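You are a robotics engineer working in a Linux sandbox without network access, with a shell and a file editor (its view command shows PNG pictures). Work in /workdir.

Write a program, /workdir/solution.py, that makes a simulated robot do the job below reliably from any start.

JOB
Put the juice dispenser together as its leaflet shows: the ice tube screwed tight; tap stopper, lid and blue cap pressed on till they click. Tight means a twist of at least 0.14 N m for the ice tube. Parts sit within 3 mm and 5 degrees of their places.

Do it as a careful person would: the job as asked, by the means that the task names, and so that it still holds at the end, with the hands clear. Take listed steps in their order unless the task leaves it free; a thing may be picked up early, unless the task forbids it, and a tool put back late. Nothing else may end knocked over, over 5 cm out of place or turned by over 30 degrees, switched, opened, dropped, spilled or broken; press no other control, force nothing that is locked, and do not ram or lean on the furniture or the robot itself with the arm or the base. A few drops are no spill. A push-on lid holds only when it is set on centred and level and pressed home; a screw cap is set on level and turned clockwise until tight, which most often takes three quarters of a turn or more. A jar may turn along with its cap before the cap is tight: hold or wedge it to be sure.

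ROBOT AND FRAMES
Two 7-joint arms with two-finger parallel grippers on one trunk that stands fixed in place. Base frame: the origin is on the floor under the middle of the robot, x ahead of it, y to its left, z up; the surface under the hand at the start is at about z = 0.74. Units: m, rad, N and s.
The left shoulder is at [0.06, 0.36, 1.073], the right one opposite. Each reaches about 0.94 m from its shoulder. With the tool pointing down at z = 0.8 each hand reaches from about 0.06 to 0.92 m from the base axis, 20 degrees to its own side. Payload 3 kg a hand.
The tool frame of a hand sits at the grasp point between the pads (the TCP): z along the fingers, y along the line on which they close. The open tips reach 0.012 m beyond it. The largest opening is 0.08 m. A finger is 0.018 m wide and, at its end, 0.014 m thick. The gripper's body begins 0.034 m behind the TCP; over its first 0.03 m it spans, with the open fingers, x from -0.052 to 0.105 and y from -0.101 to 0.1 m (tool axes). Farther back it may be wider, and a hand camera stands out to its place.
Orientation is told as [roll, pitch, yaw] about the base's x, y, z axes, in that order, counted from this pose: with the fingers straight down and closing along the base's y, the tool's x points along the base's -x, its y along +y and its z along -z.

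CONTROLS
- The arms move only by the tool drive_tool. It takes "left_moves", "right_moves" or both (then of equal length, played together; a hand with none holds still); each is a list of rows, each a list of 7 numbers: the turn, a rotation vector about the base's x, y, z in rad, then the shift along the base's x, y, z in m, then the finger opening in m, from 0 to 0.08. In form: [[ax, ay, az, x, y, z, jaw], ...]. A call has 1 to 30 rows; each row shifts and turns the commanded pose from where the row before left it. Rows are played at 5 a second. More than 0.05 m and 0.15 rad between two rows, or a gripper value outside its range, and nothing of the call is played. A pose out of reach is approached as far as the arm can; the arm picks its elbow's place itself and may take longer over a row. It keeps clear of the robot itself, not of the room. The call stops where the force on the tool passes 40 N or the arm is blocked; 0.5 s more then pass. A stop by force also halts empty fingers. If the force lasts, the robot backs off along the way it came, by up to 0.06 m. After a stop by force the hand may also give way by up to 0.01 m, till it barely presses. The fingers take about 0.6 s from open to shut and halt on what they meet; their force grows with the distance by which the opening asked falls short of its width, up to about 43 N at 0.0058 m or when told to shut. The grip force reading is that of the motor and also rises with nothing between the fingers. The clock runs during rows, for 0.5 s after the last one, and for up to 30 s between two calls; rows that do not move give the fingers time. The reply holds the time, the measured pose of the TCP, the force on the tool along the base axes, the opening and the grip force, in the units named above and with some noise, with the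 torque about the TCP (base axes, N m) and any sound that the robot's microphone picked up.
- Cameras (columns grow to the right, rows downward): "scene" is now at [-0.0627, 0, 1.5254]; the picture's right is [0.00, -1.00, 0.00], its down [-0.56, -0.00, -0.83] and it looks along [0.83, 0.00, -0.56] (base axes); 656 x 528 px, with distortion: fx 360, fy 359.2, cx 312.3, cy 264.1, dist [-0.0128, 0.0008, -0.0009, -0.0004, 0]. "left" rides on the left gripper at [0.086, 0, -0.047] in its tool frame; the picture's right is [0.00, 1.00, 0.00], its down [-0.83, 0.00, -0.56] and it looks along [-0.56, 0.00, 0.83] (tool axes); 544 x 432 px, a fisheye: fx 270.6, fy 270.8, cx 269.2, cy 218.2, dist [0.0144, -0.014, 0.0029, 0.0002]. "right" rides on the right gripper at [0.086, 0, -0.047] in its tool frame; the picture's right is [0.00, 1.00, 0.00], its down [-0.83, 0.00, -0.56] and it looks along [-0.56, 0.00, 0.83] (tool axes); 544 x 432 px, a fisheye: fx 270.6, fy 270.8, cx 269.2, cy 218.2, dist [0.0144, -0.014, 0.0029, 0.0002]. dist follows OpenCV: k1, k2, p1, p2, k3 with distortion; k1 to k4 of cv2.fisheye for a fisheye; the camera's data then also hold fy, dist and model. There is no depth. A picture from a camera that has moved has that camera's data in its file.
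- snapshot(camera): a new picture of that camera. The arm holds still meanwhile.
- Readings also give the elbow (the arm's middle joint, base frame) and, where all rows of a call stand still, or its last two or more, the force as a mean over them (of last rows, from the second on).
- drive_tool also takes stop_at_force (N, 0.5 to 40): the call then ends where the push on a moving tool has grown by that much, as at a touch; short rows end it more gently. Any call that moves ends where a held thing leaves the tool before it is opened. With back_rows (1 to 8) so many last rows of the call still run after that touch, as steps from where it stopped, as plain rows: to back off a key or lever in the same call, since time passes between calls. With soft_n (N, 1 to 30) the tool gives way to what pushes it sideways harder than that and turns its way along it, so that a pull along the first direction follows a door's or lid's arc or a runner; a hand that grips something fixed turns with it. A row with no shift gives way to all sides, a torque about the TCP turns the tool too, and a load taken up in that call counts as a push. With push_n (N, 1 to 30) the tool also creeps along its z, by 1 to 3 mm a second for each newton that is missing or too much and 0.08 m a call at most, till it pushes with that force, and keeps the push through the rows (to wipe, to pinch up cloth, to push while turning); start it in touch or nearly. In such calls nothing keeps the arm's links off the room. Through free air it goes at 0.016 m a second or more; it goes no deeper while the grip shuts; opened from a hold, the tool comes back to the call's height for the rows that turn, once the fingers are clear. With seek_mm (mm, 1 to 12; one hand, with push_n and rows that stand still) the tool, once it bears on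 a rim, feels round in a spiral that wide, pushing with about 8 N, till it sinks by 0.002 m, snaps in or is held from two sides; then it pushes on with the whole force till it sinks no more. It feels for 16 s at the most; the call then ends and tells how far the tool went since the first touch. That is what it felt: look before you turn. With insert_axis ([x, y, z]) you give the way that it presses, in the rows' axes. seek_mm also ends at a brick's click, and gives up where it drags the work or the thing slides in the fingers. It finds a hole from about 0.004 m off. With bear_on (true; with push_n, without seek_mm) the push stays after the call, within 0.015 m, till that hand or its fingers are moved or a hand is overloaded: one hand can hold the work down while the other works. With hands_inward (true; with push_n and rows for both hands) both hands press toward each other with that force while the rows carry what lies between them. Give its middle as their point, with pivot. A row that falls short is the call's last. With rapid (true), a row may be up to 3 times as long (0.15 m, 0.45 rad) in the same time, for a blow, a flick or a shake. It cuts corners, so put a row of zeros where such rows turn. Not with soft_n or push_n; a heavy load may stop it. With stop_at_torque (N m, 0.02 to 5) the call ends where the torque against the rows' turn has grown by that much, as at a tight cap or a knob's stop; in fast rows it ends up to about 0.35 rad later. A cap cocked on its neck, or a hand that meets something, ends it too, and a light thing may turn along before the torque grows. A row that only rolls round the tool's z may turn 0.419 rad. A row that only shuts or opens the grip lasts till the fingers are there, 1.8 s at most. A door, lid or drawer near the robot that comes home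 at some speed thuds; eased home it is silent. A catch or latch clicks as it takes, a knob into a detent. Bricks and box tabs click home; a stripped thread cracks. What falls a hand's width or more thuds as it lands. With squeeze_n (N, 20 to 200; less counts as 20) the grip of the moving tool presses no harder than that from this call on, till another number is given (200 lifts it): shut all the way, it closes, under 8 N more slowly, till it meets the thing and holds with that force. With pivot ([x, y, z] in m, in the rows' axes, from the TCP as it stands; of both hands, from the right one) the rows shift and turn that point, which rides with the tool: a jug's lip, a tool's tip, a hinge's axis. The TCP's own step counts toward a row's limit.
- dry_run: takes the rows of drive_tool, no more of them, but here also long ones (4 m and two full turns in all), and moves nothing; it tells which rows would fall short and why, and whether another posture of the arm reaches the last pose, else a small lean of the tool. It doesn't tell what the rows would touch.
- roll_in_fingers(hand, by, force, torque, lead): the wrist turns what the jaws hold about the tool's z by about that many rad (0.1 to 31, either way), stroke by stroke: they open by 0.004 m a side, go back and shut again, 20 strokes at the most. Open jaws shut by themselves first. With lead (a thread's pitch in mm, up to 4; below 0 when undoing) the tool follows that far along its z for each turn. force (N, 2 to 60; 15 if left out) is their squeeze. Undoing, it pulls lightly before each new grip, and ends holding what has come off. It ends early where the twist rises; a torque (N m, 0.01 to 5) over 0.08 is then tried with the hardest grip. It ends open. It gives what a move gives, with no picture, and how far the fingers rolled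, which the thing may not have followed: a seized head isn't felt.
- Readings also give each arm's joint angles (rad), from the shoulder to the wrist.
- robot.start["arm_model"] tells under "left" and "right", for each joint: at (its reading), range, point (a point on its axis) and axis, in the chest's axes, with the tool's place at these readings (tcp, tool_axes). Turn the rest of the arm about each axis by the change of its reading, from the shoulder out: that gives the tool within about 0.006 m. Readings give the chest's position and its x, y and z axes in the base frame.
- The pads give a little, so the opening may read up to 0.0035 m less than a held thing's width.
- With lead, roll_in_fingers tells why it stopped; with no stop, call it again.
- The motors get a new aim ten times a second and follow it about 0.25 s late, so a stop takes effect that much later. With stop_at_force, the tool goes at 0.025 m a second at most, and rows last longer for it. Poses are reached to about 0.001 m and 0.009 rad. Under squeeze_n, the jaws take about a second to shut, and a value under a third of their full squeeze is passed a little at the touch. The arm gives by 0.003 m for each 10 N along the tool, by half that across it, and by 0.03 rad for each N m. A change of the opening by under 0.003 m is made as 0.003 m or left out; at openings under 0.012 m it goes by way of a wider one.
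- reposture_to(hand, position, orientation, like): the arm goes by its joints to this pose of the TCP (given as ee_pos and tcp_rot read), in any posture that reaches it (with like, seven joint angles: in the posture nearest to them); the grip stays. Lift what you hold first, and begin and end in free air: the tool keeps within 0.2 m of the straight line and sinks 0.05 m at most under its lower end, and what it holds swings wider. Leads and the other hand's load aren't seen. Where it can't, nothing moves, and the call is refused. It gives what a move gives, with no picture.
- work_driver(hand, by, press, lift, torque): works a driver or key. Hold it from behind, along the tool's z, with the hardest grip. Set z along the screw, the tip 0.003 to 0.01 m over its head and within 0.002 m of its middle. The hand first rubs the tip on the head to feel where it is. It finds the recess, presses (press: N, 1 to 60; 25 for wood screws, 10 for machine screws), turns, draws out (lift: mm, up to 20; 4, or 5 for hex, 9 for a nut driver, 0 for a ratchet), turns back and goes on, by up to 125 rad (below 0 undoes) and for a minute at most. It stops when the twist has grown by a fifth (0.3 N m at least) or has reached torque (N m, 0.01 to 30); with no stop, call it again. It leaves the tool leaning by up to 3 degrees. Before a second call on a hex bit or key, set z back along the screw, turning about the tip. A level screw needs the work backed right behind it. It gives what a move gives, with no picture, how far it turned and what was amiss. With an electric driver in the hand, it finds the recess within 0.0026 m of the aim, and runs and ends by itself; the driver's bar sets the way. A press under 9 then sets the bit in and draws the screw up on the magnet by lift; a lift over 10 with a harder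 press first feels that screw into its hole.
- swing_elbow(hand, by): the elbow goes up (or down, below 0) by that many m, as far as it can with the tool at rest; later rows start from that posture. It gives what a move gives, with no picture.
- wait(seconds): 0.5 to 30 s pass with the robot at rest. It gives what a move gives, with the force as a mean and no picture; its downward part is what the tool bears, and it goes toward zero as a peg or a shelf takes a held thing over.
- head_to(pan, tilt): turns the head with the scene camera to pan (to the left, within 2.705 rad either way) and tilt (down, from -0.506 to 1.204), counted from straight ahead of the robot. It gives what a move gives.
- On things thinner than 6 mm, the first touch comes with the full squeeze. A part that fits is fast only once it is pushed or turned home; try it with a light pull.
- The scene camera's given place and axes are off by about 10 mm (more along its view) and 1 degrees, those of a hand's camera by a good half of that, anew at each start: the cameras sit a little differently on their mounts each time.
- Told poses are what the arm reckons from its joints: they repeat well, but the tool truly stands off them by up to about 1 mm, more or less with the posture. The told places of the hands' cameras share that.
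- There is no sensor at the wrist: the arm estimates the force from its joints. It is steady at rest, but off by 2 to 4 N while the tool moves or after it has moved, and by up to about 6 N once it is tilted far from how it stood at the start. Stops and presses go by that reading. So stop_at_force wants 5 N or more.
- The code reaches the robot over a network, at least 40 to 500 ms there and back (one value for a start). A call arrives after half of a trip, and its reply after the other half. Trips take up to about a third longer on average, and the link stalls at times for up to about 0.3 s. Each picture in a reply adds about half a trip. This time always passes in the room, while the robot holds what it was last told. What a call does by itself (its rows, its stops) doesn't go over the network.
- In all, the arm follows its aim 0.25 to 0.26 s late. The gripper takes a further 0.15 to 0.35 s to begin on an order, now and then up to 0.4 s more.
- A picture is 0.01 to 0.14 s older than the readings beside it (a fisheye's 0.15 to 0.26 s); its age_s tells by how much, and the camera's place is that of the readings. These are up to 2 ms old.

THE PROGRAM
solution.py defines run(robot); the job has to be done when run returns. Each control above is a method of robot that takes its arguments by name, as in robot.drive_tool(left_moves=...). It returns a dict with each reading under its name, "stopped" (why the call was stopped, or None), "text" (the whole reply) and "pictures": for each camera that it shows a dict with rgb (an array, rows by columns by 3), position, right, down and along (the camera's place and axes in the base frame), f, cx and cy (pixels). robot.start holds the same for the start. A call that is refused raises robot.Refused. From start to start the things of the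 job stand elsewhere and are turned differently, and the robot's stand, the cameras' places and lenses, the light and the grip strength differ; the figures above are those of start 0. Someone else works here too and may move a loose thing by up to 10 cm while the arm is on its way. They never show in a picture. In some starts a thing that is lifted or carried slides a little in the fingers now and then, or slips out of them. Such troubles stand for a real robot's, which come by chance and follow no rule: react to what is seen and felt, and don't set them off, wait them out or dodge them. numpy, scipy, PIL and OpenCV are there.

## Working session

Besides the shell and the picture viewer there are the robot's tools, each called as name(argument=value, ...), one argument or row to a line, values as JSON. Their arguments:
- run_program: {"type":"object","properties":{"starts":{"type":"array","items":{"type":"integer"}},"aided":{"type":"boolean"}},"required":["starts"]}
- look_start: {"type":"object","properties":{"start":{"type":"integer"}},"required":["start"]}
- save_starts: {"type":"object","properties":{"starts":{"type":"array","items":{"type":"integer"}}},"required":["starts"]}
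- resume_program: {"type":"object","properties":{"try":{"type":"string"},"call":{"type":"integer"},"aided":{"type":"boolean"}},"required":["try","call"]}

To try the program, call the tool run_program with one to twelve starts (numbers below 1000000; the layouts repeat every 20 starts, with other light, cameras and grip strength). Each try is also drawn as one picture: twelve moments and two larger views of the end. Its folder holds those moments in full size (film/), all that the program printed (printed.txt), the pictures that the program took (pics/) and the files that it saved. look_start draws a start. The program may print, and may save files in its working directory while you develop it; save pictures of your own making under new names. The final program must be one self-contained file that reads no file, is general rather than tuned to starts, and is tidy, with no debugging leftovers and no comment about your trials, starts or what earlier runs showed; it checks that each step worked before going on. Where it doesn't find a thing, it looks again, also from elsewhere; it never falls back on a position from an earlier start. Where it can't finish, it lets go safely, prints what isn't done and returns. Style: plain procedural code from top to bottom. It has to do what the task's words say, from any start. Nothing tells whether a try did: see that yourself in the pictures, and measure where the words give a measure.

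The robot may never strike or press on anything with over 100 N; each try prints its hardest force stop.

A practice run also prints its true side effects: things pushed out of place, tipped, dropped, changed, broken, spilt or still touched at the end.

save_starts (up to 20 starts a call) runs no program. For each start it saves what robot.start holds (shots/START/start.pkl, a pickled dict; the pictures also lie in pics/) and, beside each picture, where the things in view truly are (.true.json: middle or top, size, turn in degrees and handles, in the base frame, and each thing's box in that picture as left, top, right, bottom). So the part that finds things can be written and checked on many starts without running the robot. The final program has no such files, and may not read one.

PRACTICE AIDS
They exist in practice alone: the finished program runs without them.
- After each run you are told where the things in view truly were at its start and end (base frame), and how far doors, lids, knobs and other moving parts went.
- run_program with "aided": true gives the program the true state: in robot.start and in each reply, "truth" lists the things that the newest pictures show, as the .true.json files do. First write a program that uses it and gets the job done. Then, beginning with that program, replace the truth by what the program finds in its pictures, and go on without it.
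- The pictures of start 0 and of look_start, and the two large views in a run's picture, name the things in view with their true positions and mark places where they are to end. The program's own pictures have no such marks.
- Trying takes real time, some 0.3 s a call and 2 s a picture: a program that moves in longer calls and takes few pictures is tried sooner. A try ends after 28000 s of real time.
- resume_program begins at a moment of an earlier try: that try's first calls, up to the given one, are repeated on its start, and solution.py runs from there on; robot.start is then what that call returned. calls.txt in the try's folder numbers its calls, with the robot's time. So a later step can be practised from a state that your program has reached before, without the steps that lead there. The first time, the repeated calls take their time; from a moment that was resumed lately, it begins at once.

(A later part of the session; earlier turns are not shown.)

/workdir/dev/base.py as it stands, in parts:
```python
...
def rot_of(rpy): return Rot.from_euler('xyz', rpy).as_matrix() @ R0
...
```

View /workdir/dev/a.png

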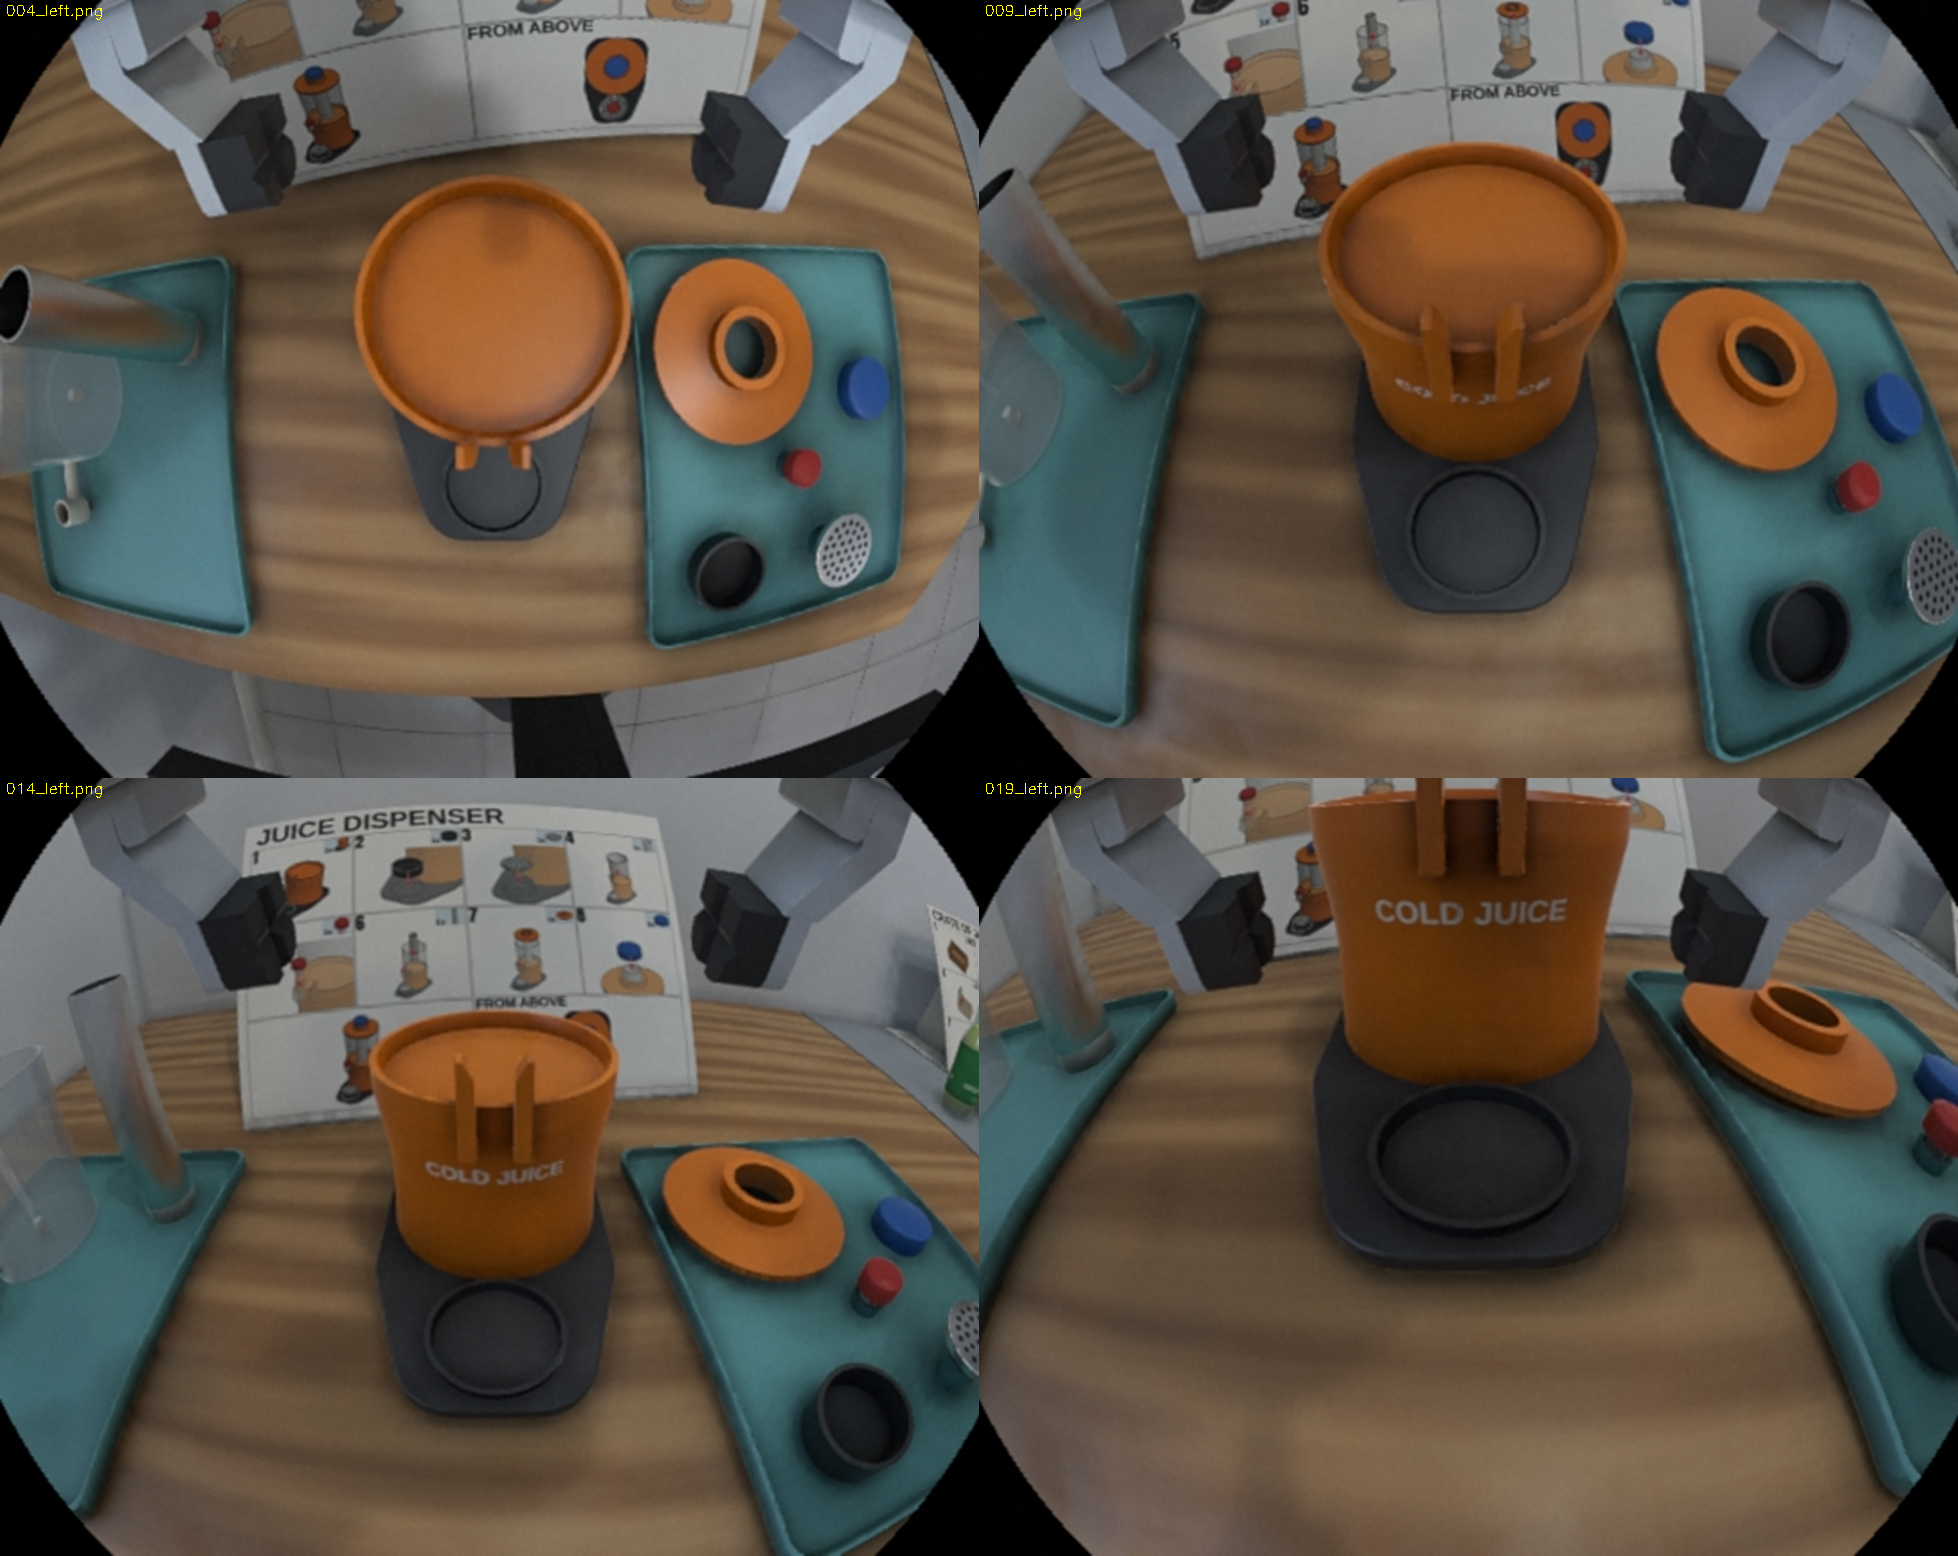

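View /workdir/dev/b.png

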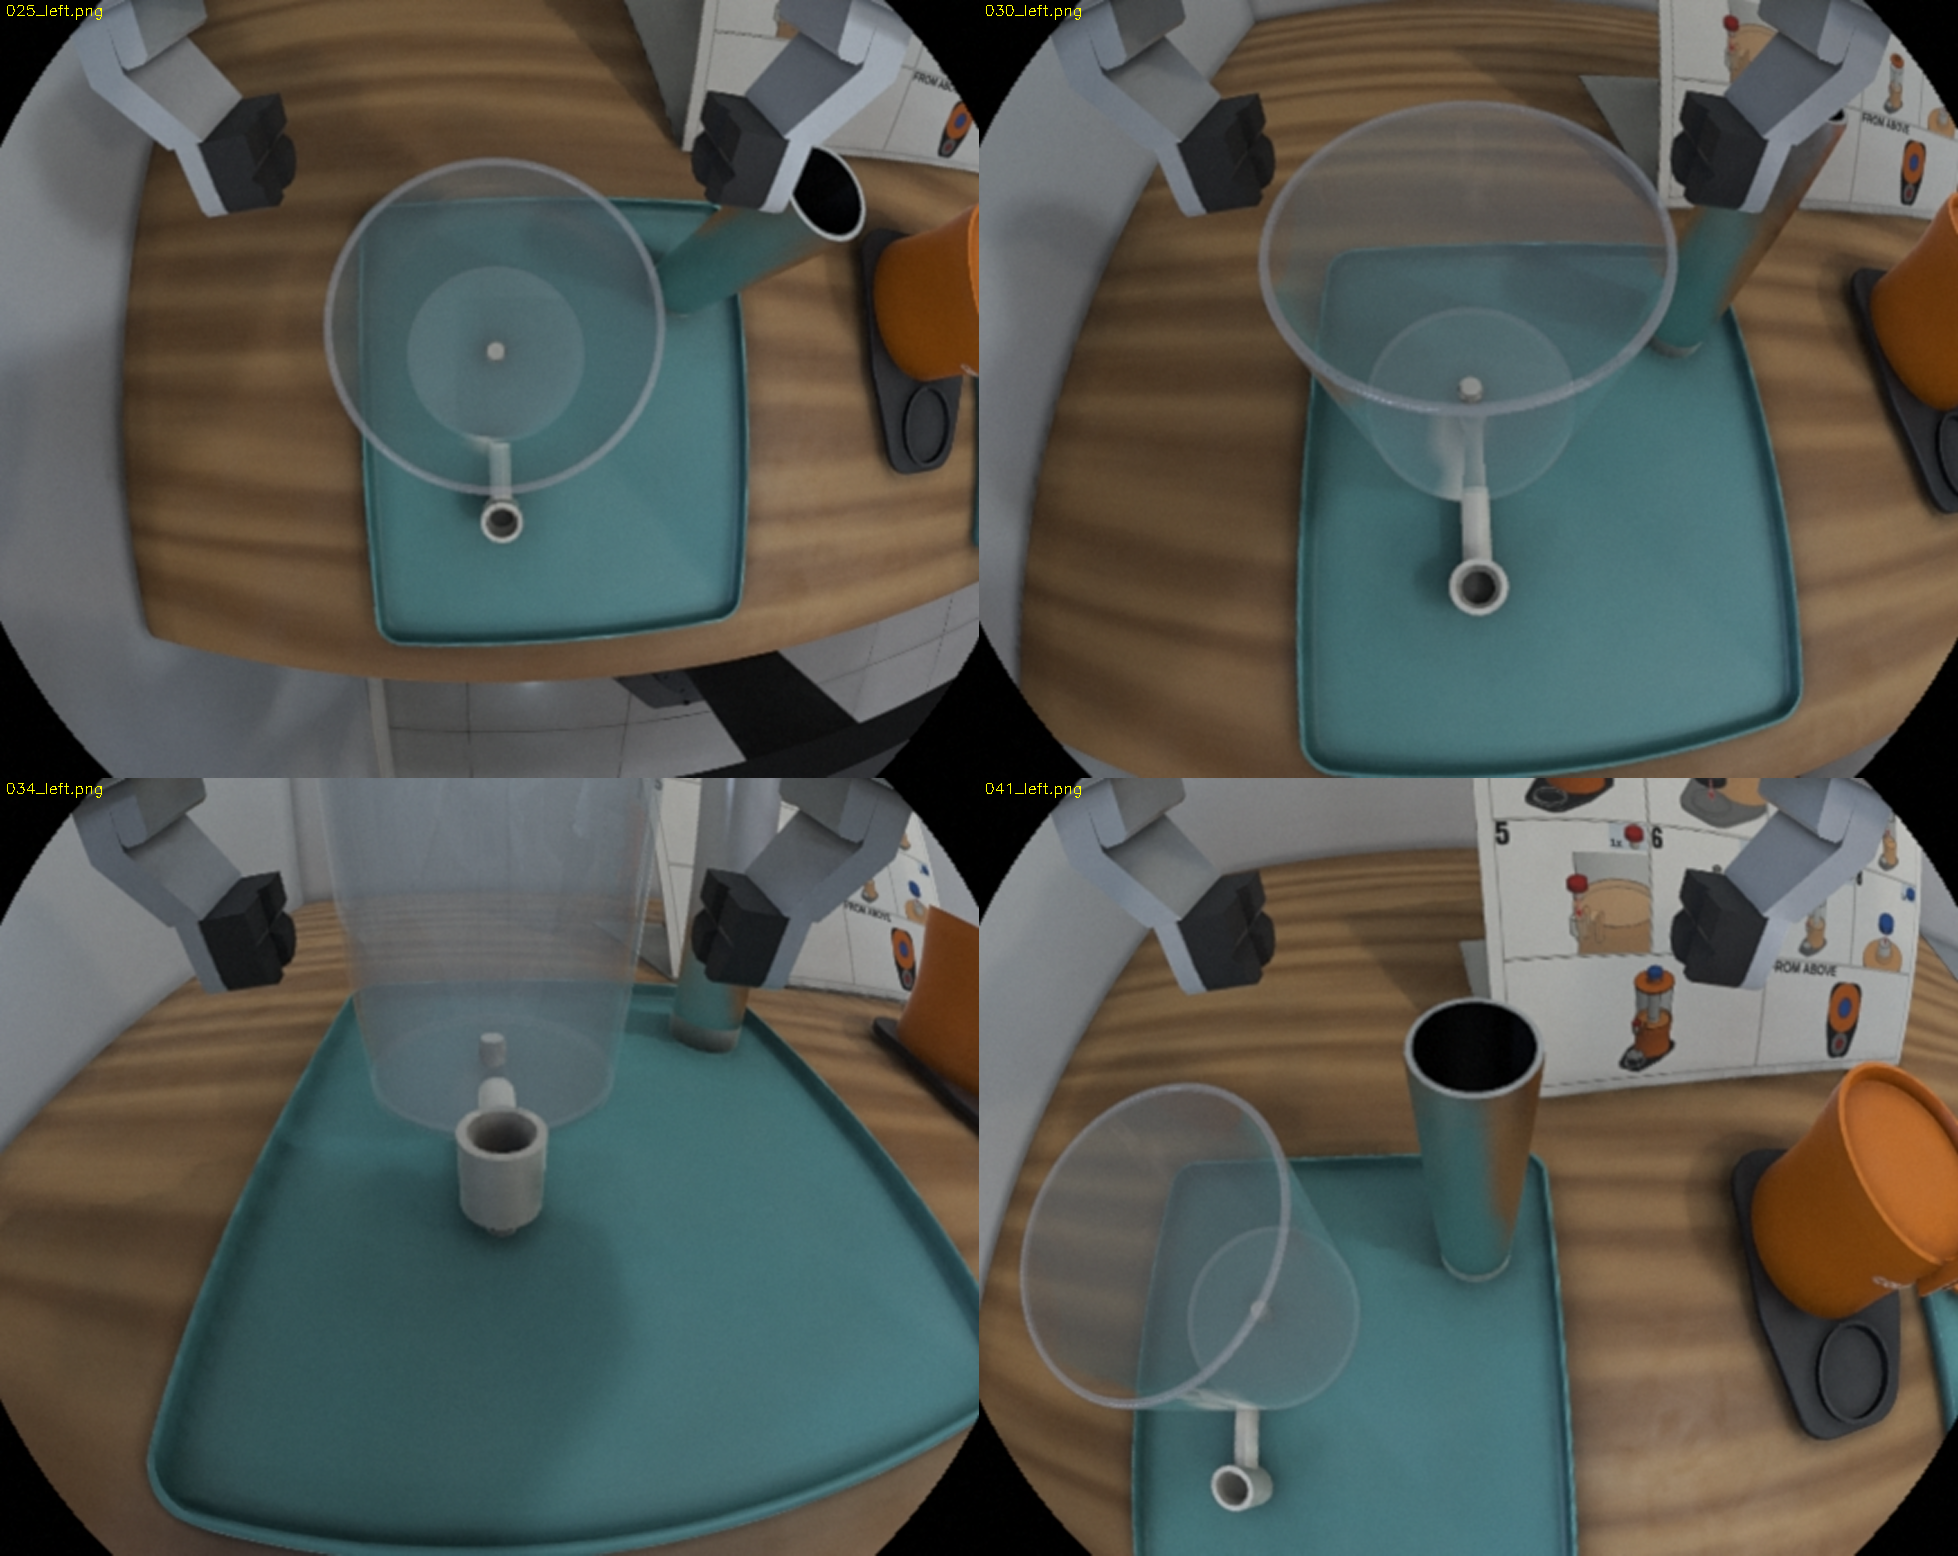

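View /workdir/dev/c.png

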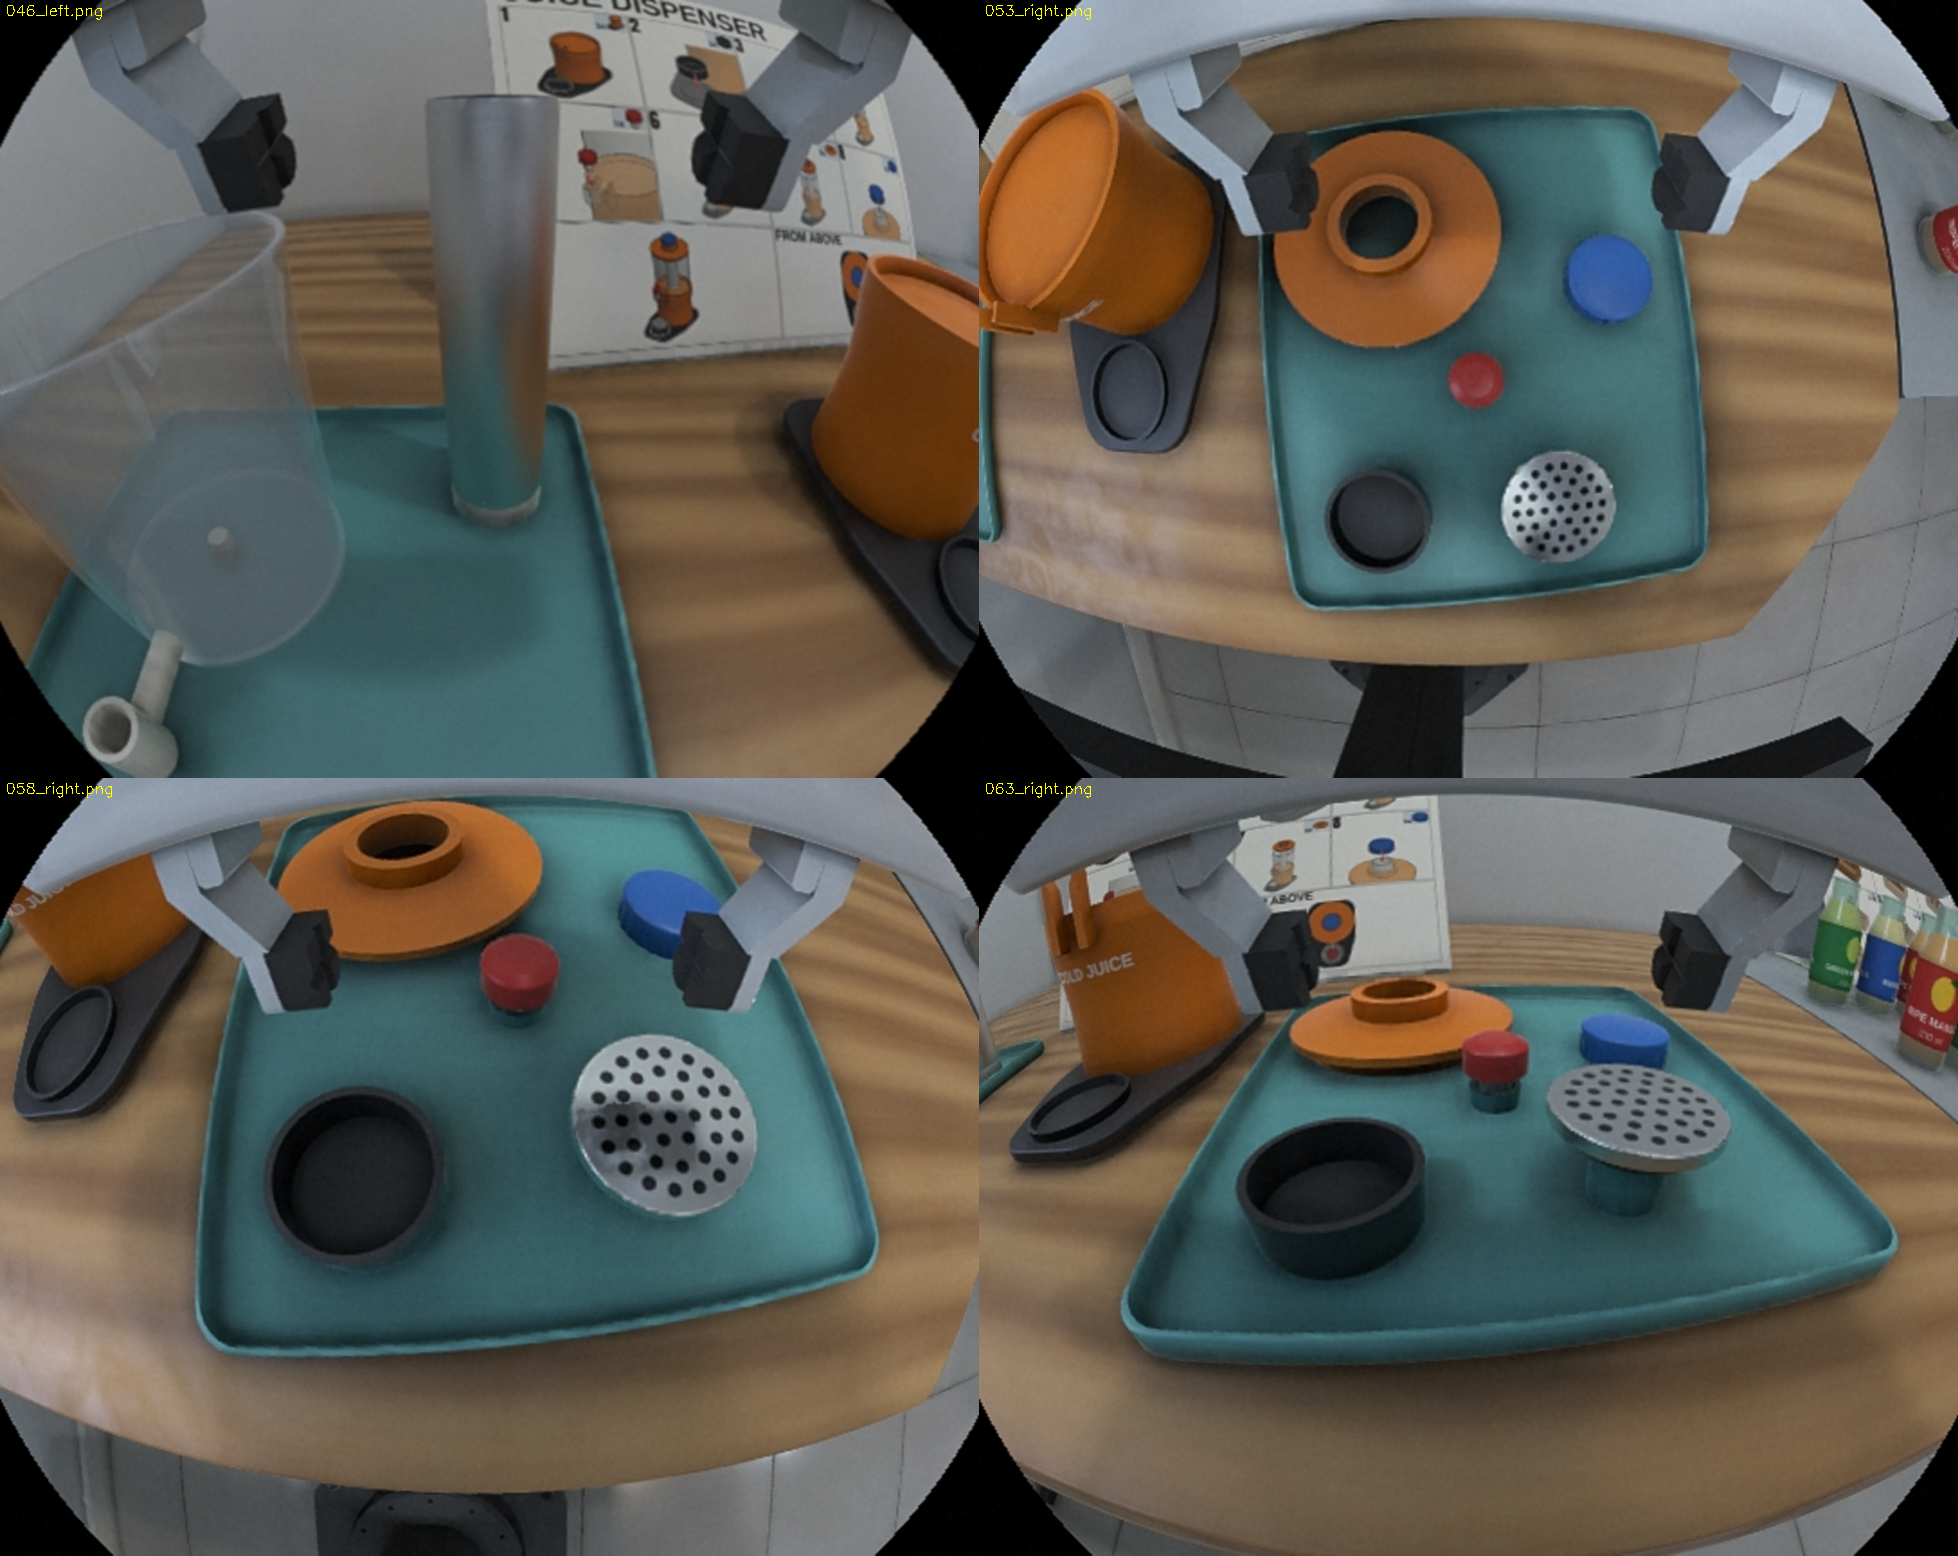

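View /workdir/dev/d.png

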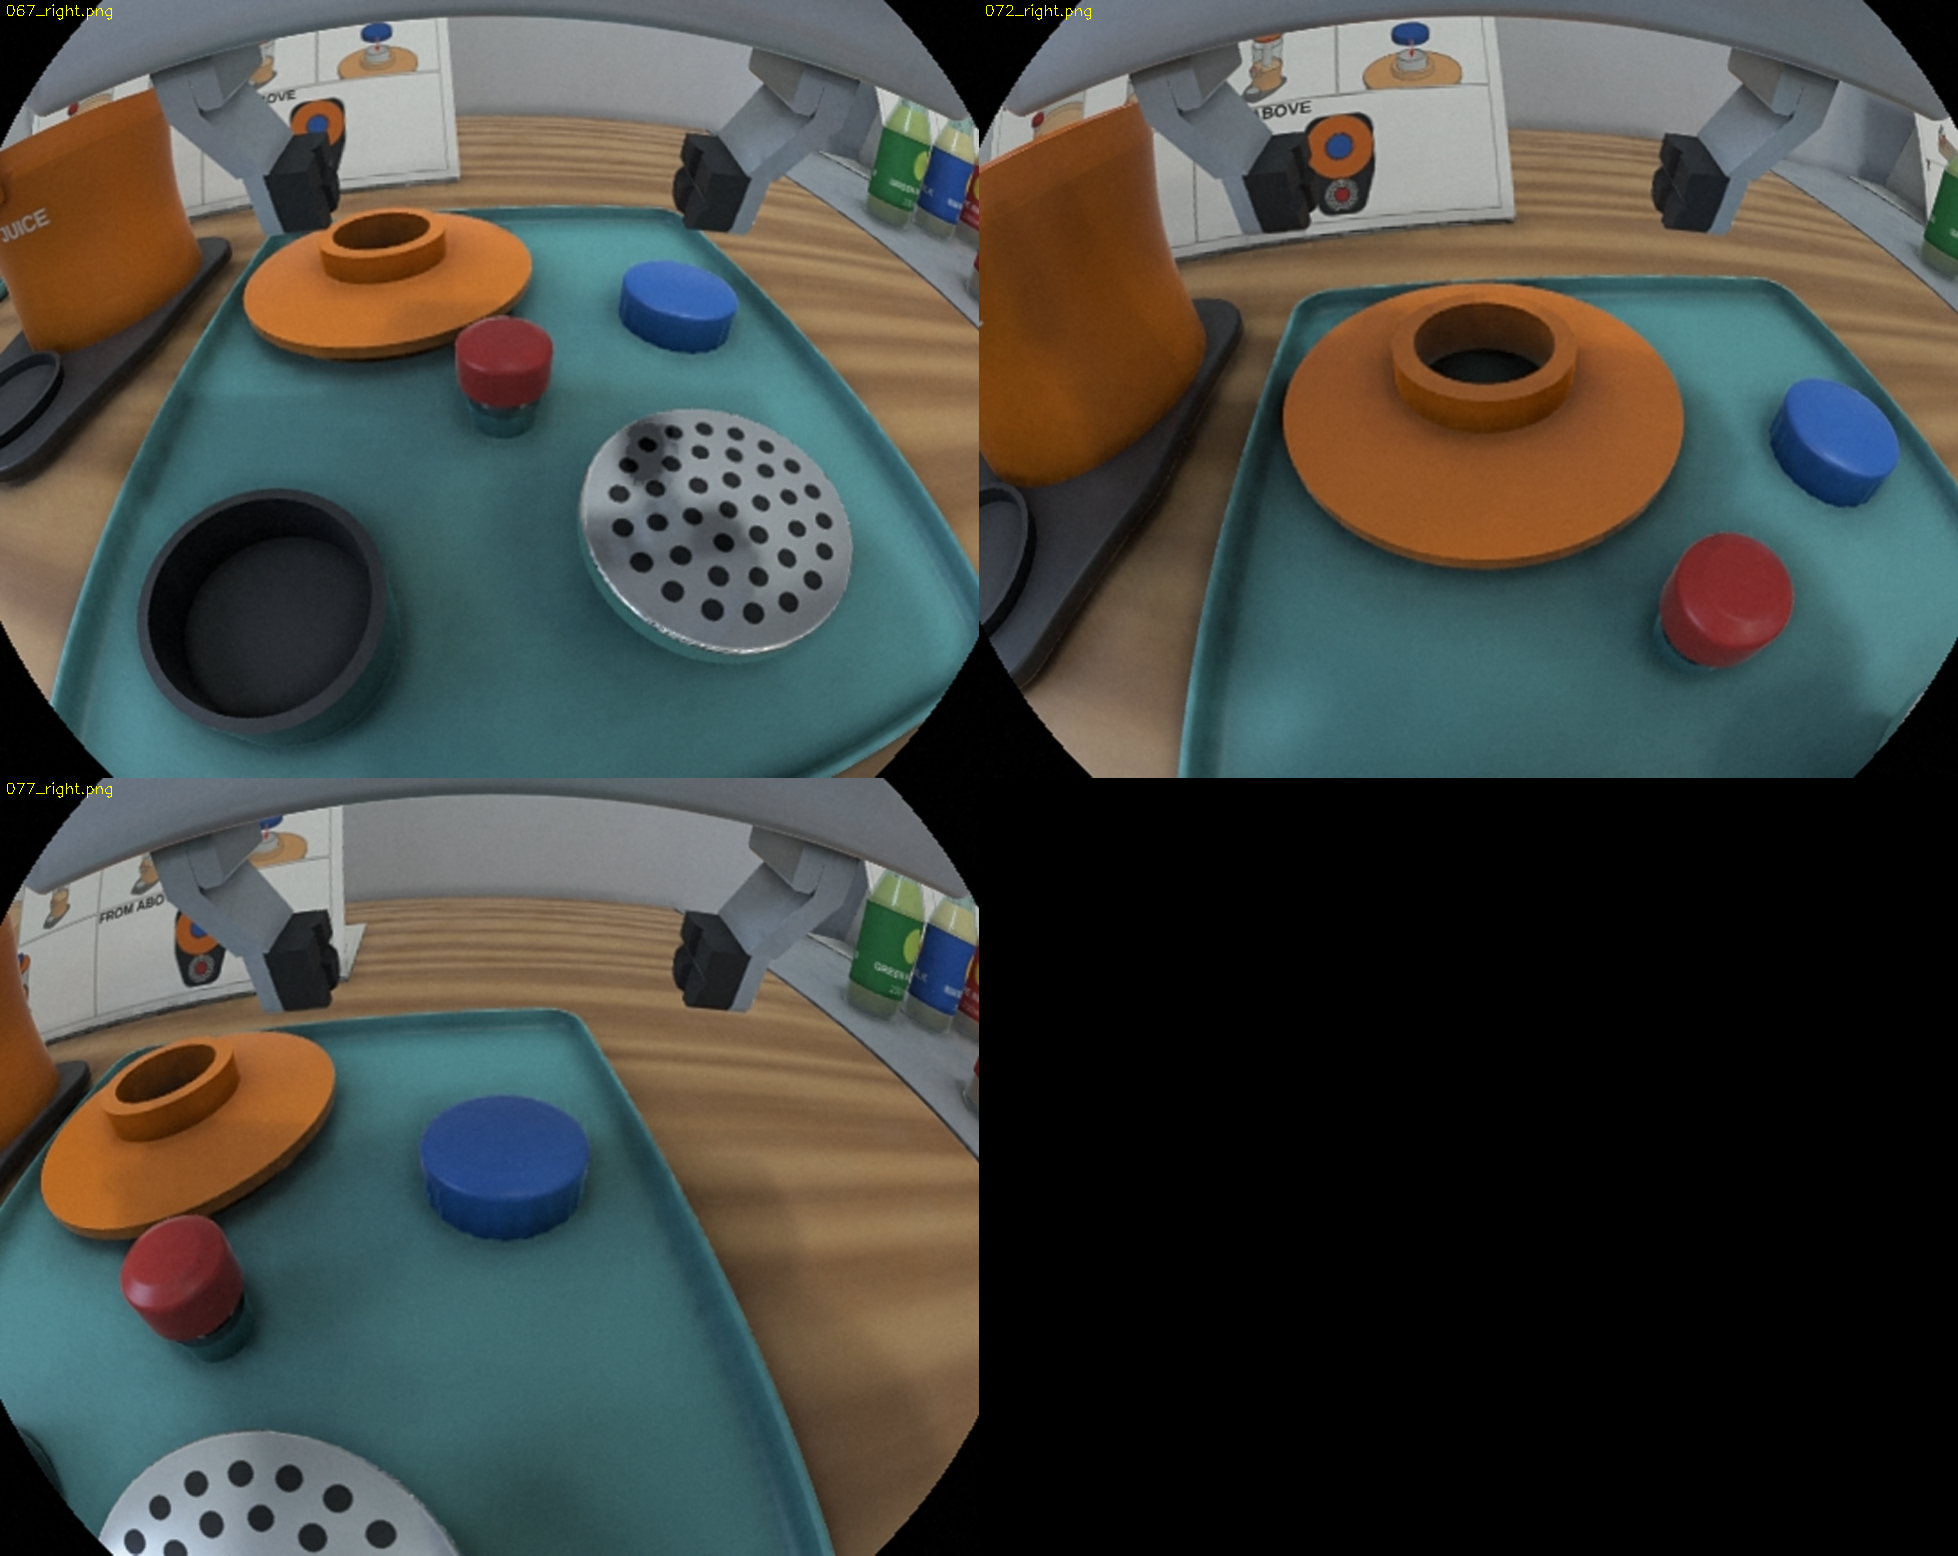

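```bash
cd /workdir; cat > dev/cams.py <<'E'
import pickle,numpy as np,cv2,sys
sys.path.insert(0,'dev')
from base import *
tiles=[]
for s in range(20):
    d=pickle.load(open(f'shots/{s}/start.pkl','rb'))
    for h in ('left','right'):
        p=d['pictures'][h]; R=rot_of(d[h+'_tcp_rot'])
        if s<6: print(s,h,(R.T@(p['position']-d[h+'_ee_pos'])).round(4),(R.T@p['along']).round(3),(R.T@p['right']).round(3),p['f'],p['fy'],p['cx'],p['cy'],p['dist'],p['rgb'].shape)
        tiles.append(cv2.resize(p['rgb'][::-1,::-1,::-1][:200],None,fx=0.7,fy=0.7))
    p=d['pictures']['scene']
    if s<6: print('   scene',p['f'],p['cx'],p['cy'],p['dist'],p['rgb'].shape)
cv2.imwrite('dev/a.png',np.vstack([np.hstack(tiles[i*4:i*4+4]) for i in range(10)]))
E
python3 dev/cams.py
```

```text
0 left [ 0.0858  0.0002 -0.0468] [-0.562  0.     0.827] [-0.  1. -0.] 270.6 270.8 269.2 218.2 [ 0.0144 -0.014   0.0029  0.0002] (432, 544, 3)
0 right [ 0.0855 -0.0016 -0.0471] [-0.563 -0.001  0.827] [-0.002  1.    -0.001] 270.6 270.8 269.2 218.2 [ 0.0144 -0.014   0.0029  0.0002] (432, 544, 3)
   scene 360.0 312.3 264.1 [-0.0128  0.0008 -0.0009 -0.0004  0.    ] (528, 656, 3)
1 left [ 0.0854 -0.0002 -0.0467] [-0.562  0.001  0.827] [-0.     1.    -0.001] 270.6 270.8 269.2 218.2 [ 0.0144 -0.014   0.0029  0.0002] (432, 544, 3)
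1 right [ 0.0873  0.001  -0.0473] [-0.562  0.     0.827] [-0.001  1.    -0.001] 270.6 270.8 269.2 218.2 [ 0.0144 -0.014   0.0029  0.0002] (432, 544, 3)
   scene 280.7 312.3 264.1 [-0.0128  0.0008 -0.0009 -0.0004  0.    ] (528, 656, 3)
2 left [ 0.086  -0.0002 -0.0469] [-0.561 -0.     0.828] [0.001 1.    0.001] 270.6 270.8 269.2 218.2 [ 0.0144 -0.014   0.0029  0.0002] (432, 544, 3)
2 right [ 0.0848  0.0009 -0.0472] [-0.561  0.     0.828] [0.002 1.    0.001] 270.6 270.8 269.2 218.2 [ 0.0144 -0.014   0.0029  0.0002] (432, 544, 3)
   scene 315.4 312.3 264.1 [-0.0128  0.0008 -0.0009 -0.0004  0.    ] (528, 656, 3)
3 left [ 0.086   0.     -0.0471] [-0.562  0.002  0.827] [ 0.001  1.    -0.001] 270.6 270.8 269.2 218.2 [ 0.0144 -0.014   0.0029  0.0002] (432, 544, 3)
3 right [ 0.0858 -0.0014 -0.0472] [-0.562  0.002  0.827] [ 0.001  1.    -0.001] 270.6 270.8 269.2 218.2 [ 0.0144 -0.014   0.0029  0.0002] (432, 544, 3)
   scene 318.3 312.3 264.1 [-0.0128  0.0008 -0.0009 -0.0004  0.    ] (528, 656, 3)
4 left [ 0.0857  0.0002 -0.047 ] [-0.562 -0.     0.827] [-0.001  1.    -0.001] 270.6 270.8 269.2 218.2 [ 0.0144 -0.014   0.0029  0.0002] (432, 544, 3)
4 right [ 0.0859 -0.0008 -0.0473] [-0.562  0.001  0.827] [-0.     1.    -0.001] 270.6 270.8 269.2 218.2 [ 0.0144 -0.014   0.0029  0.0002] (432, 544, 3)
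   scene 304.5 312.3 264.1 [-0.0128  0.0008 -0.0009 -0.0004  0.    ] (528, 656, 3)
5 left [ 0.0858  0.0002 -0.0467] [-0.562  0.002  0.827] [ 0.002  1.    -0.002] 270.6 270.8 269.2 218.2 [ 0.0144 -0.014   0.0029  0.0002] (432, 544, 3)
5 right [ 0.0845 -0.0014 -0.0475] [-0.561  0.003  0.828] [ 0.002  1.    -0.002] 270.6 270.8 269.2 218.2 [ 0.0144 -0.014   0.0029  0.0002] (432, 544, 3)
   scene 291.6 312.3 264.1 [-0.0128  0.0008 -0.0009 -0.0004  0.    ] (528, 656, 3)
```

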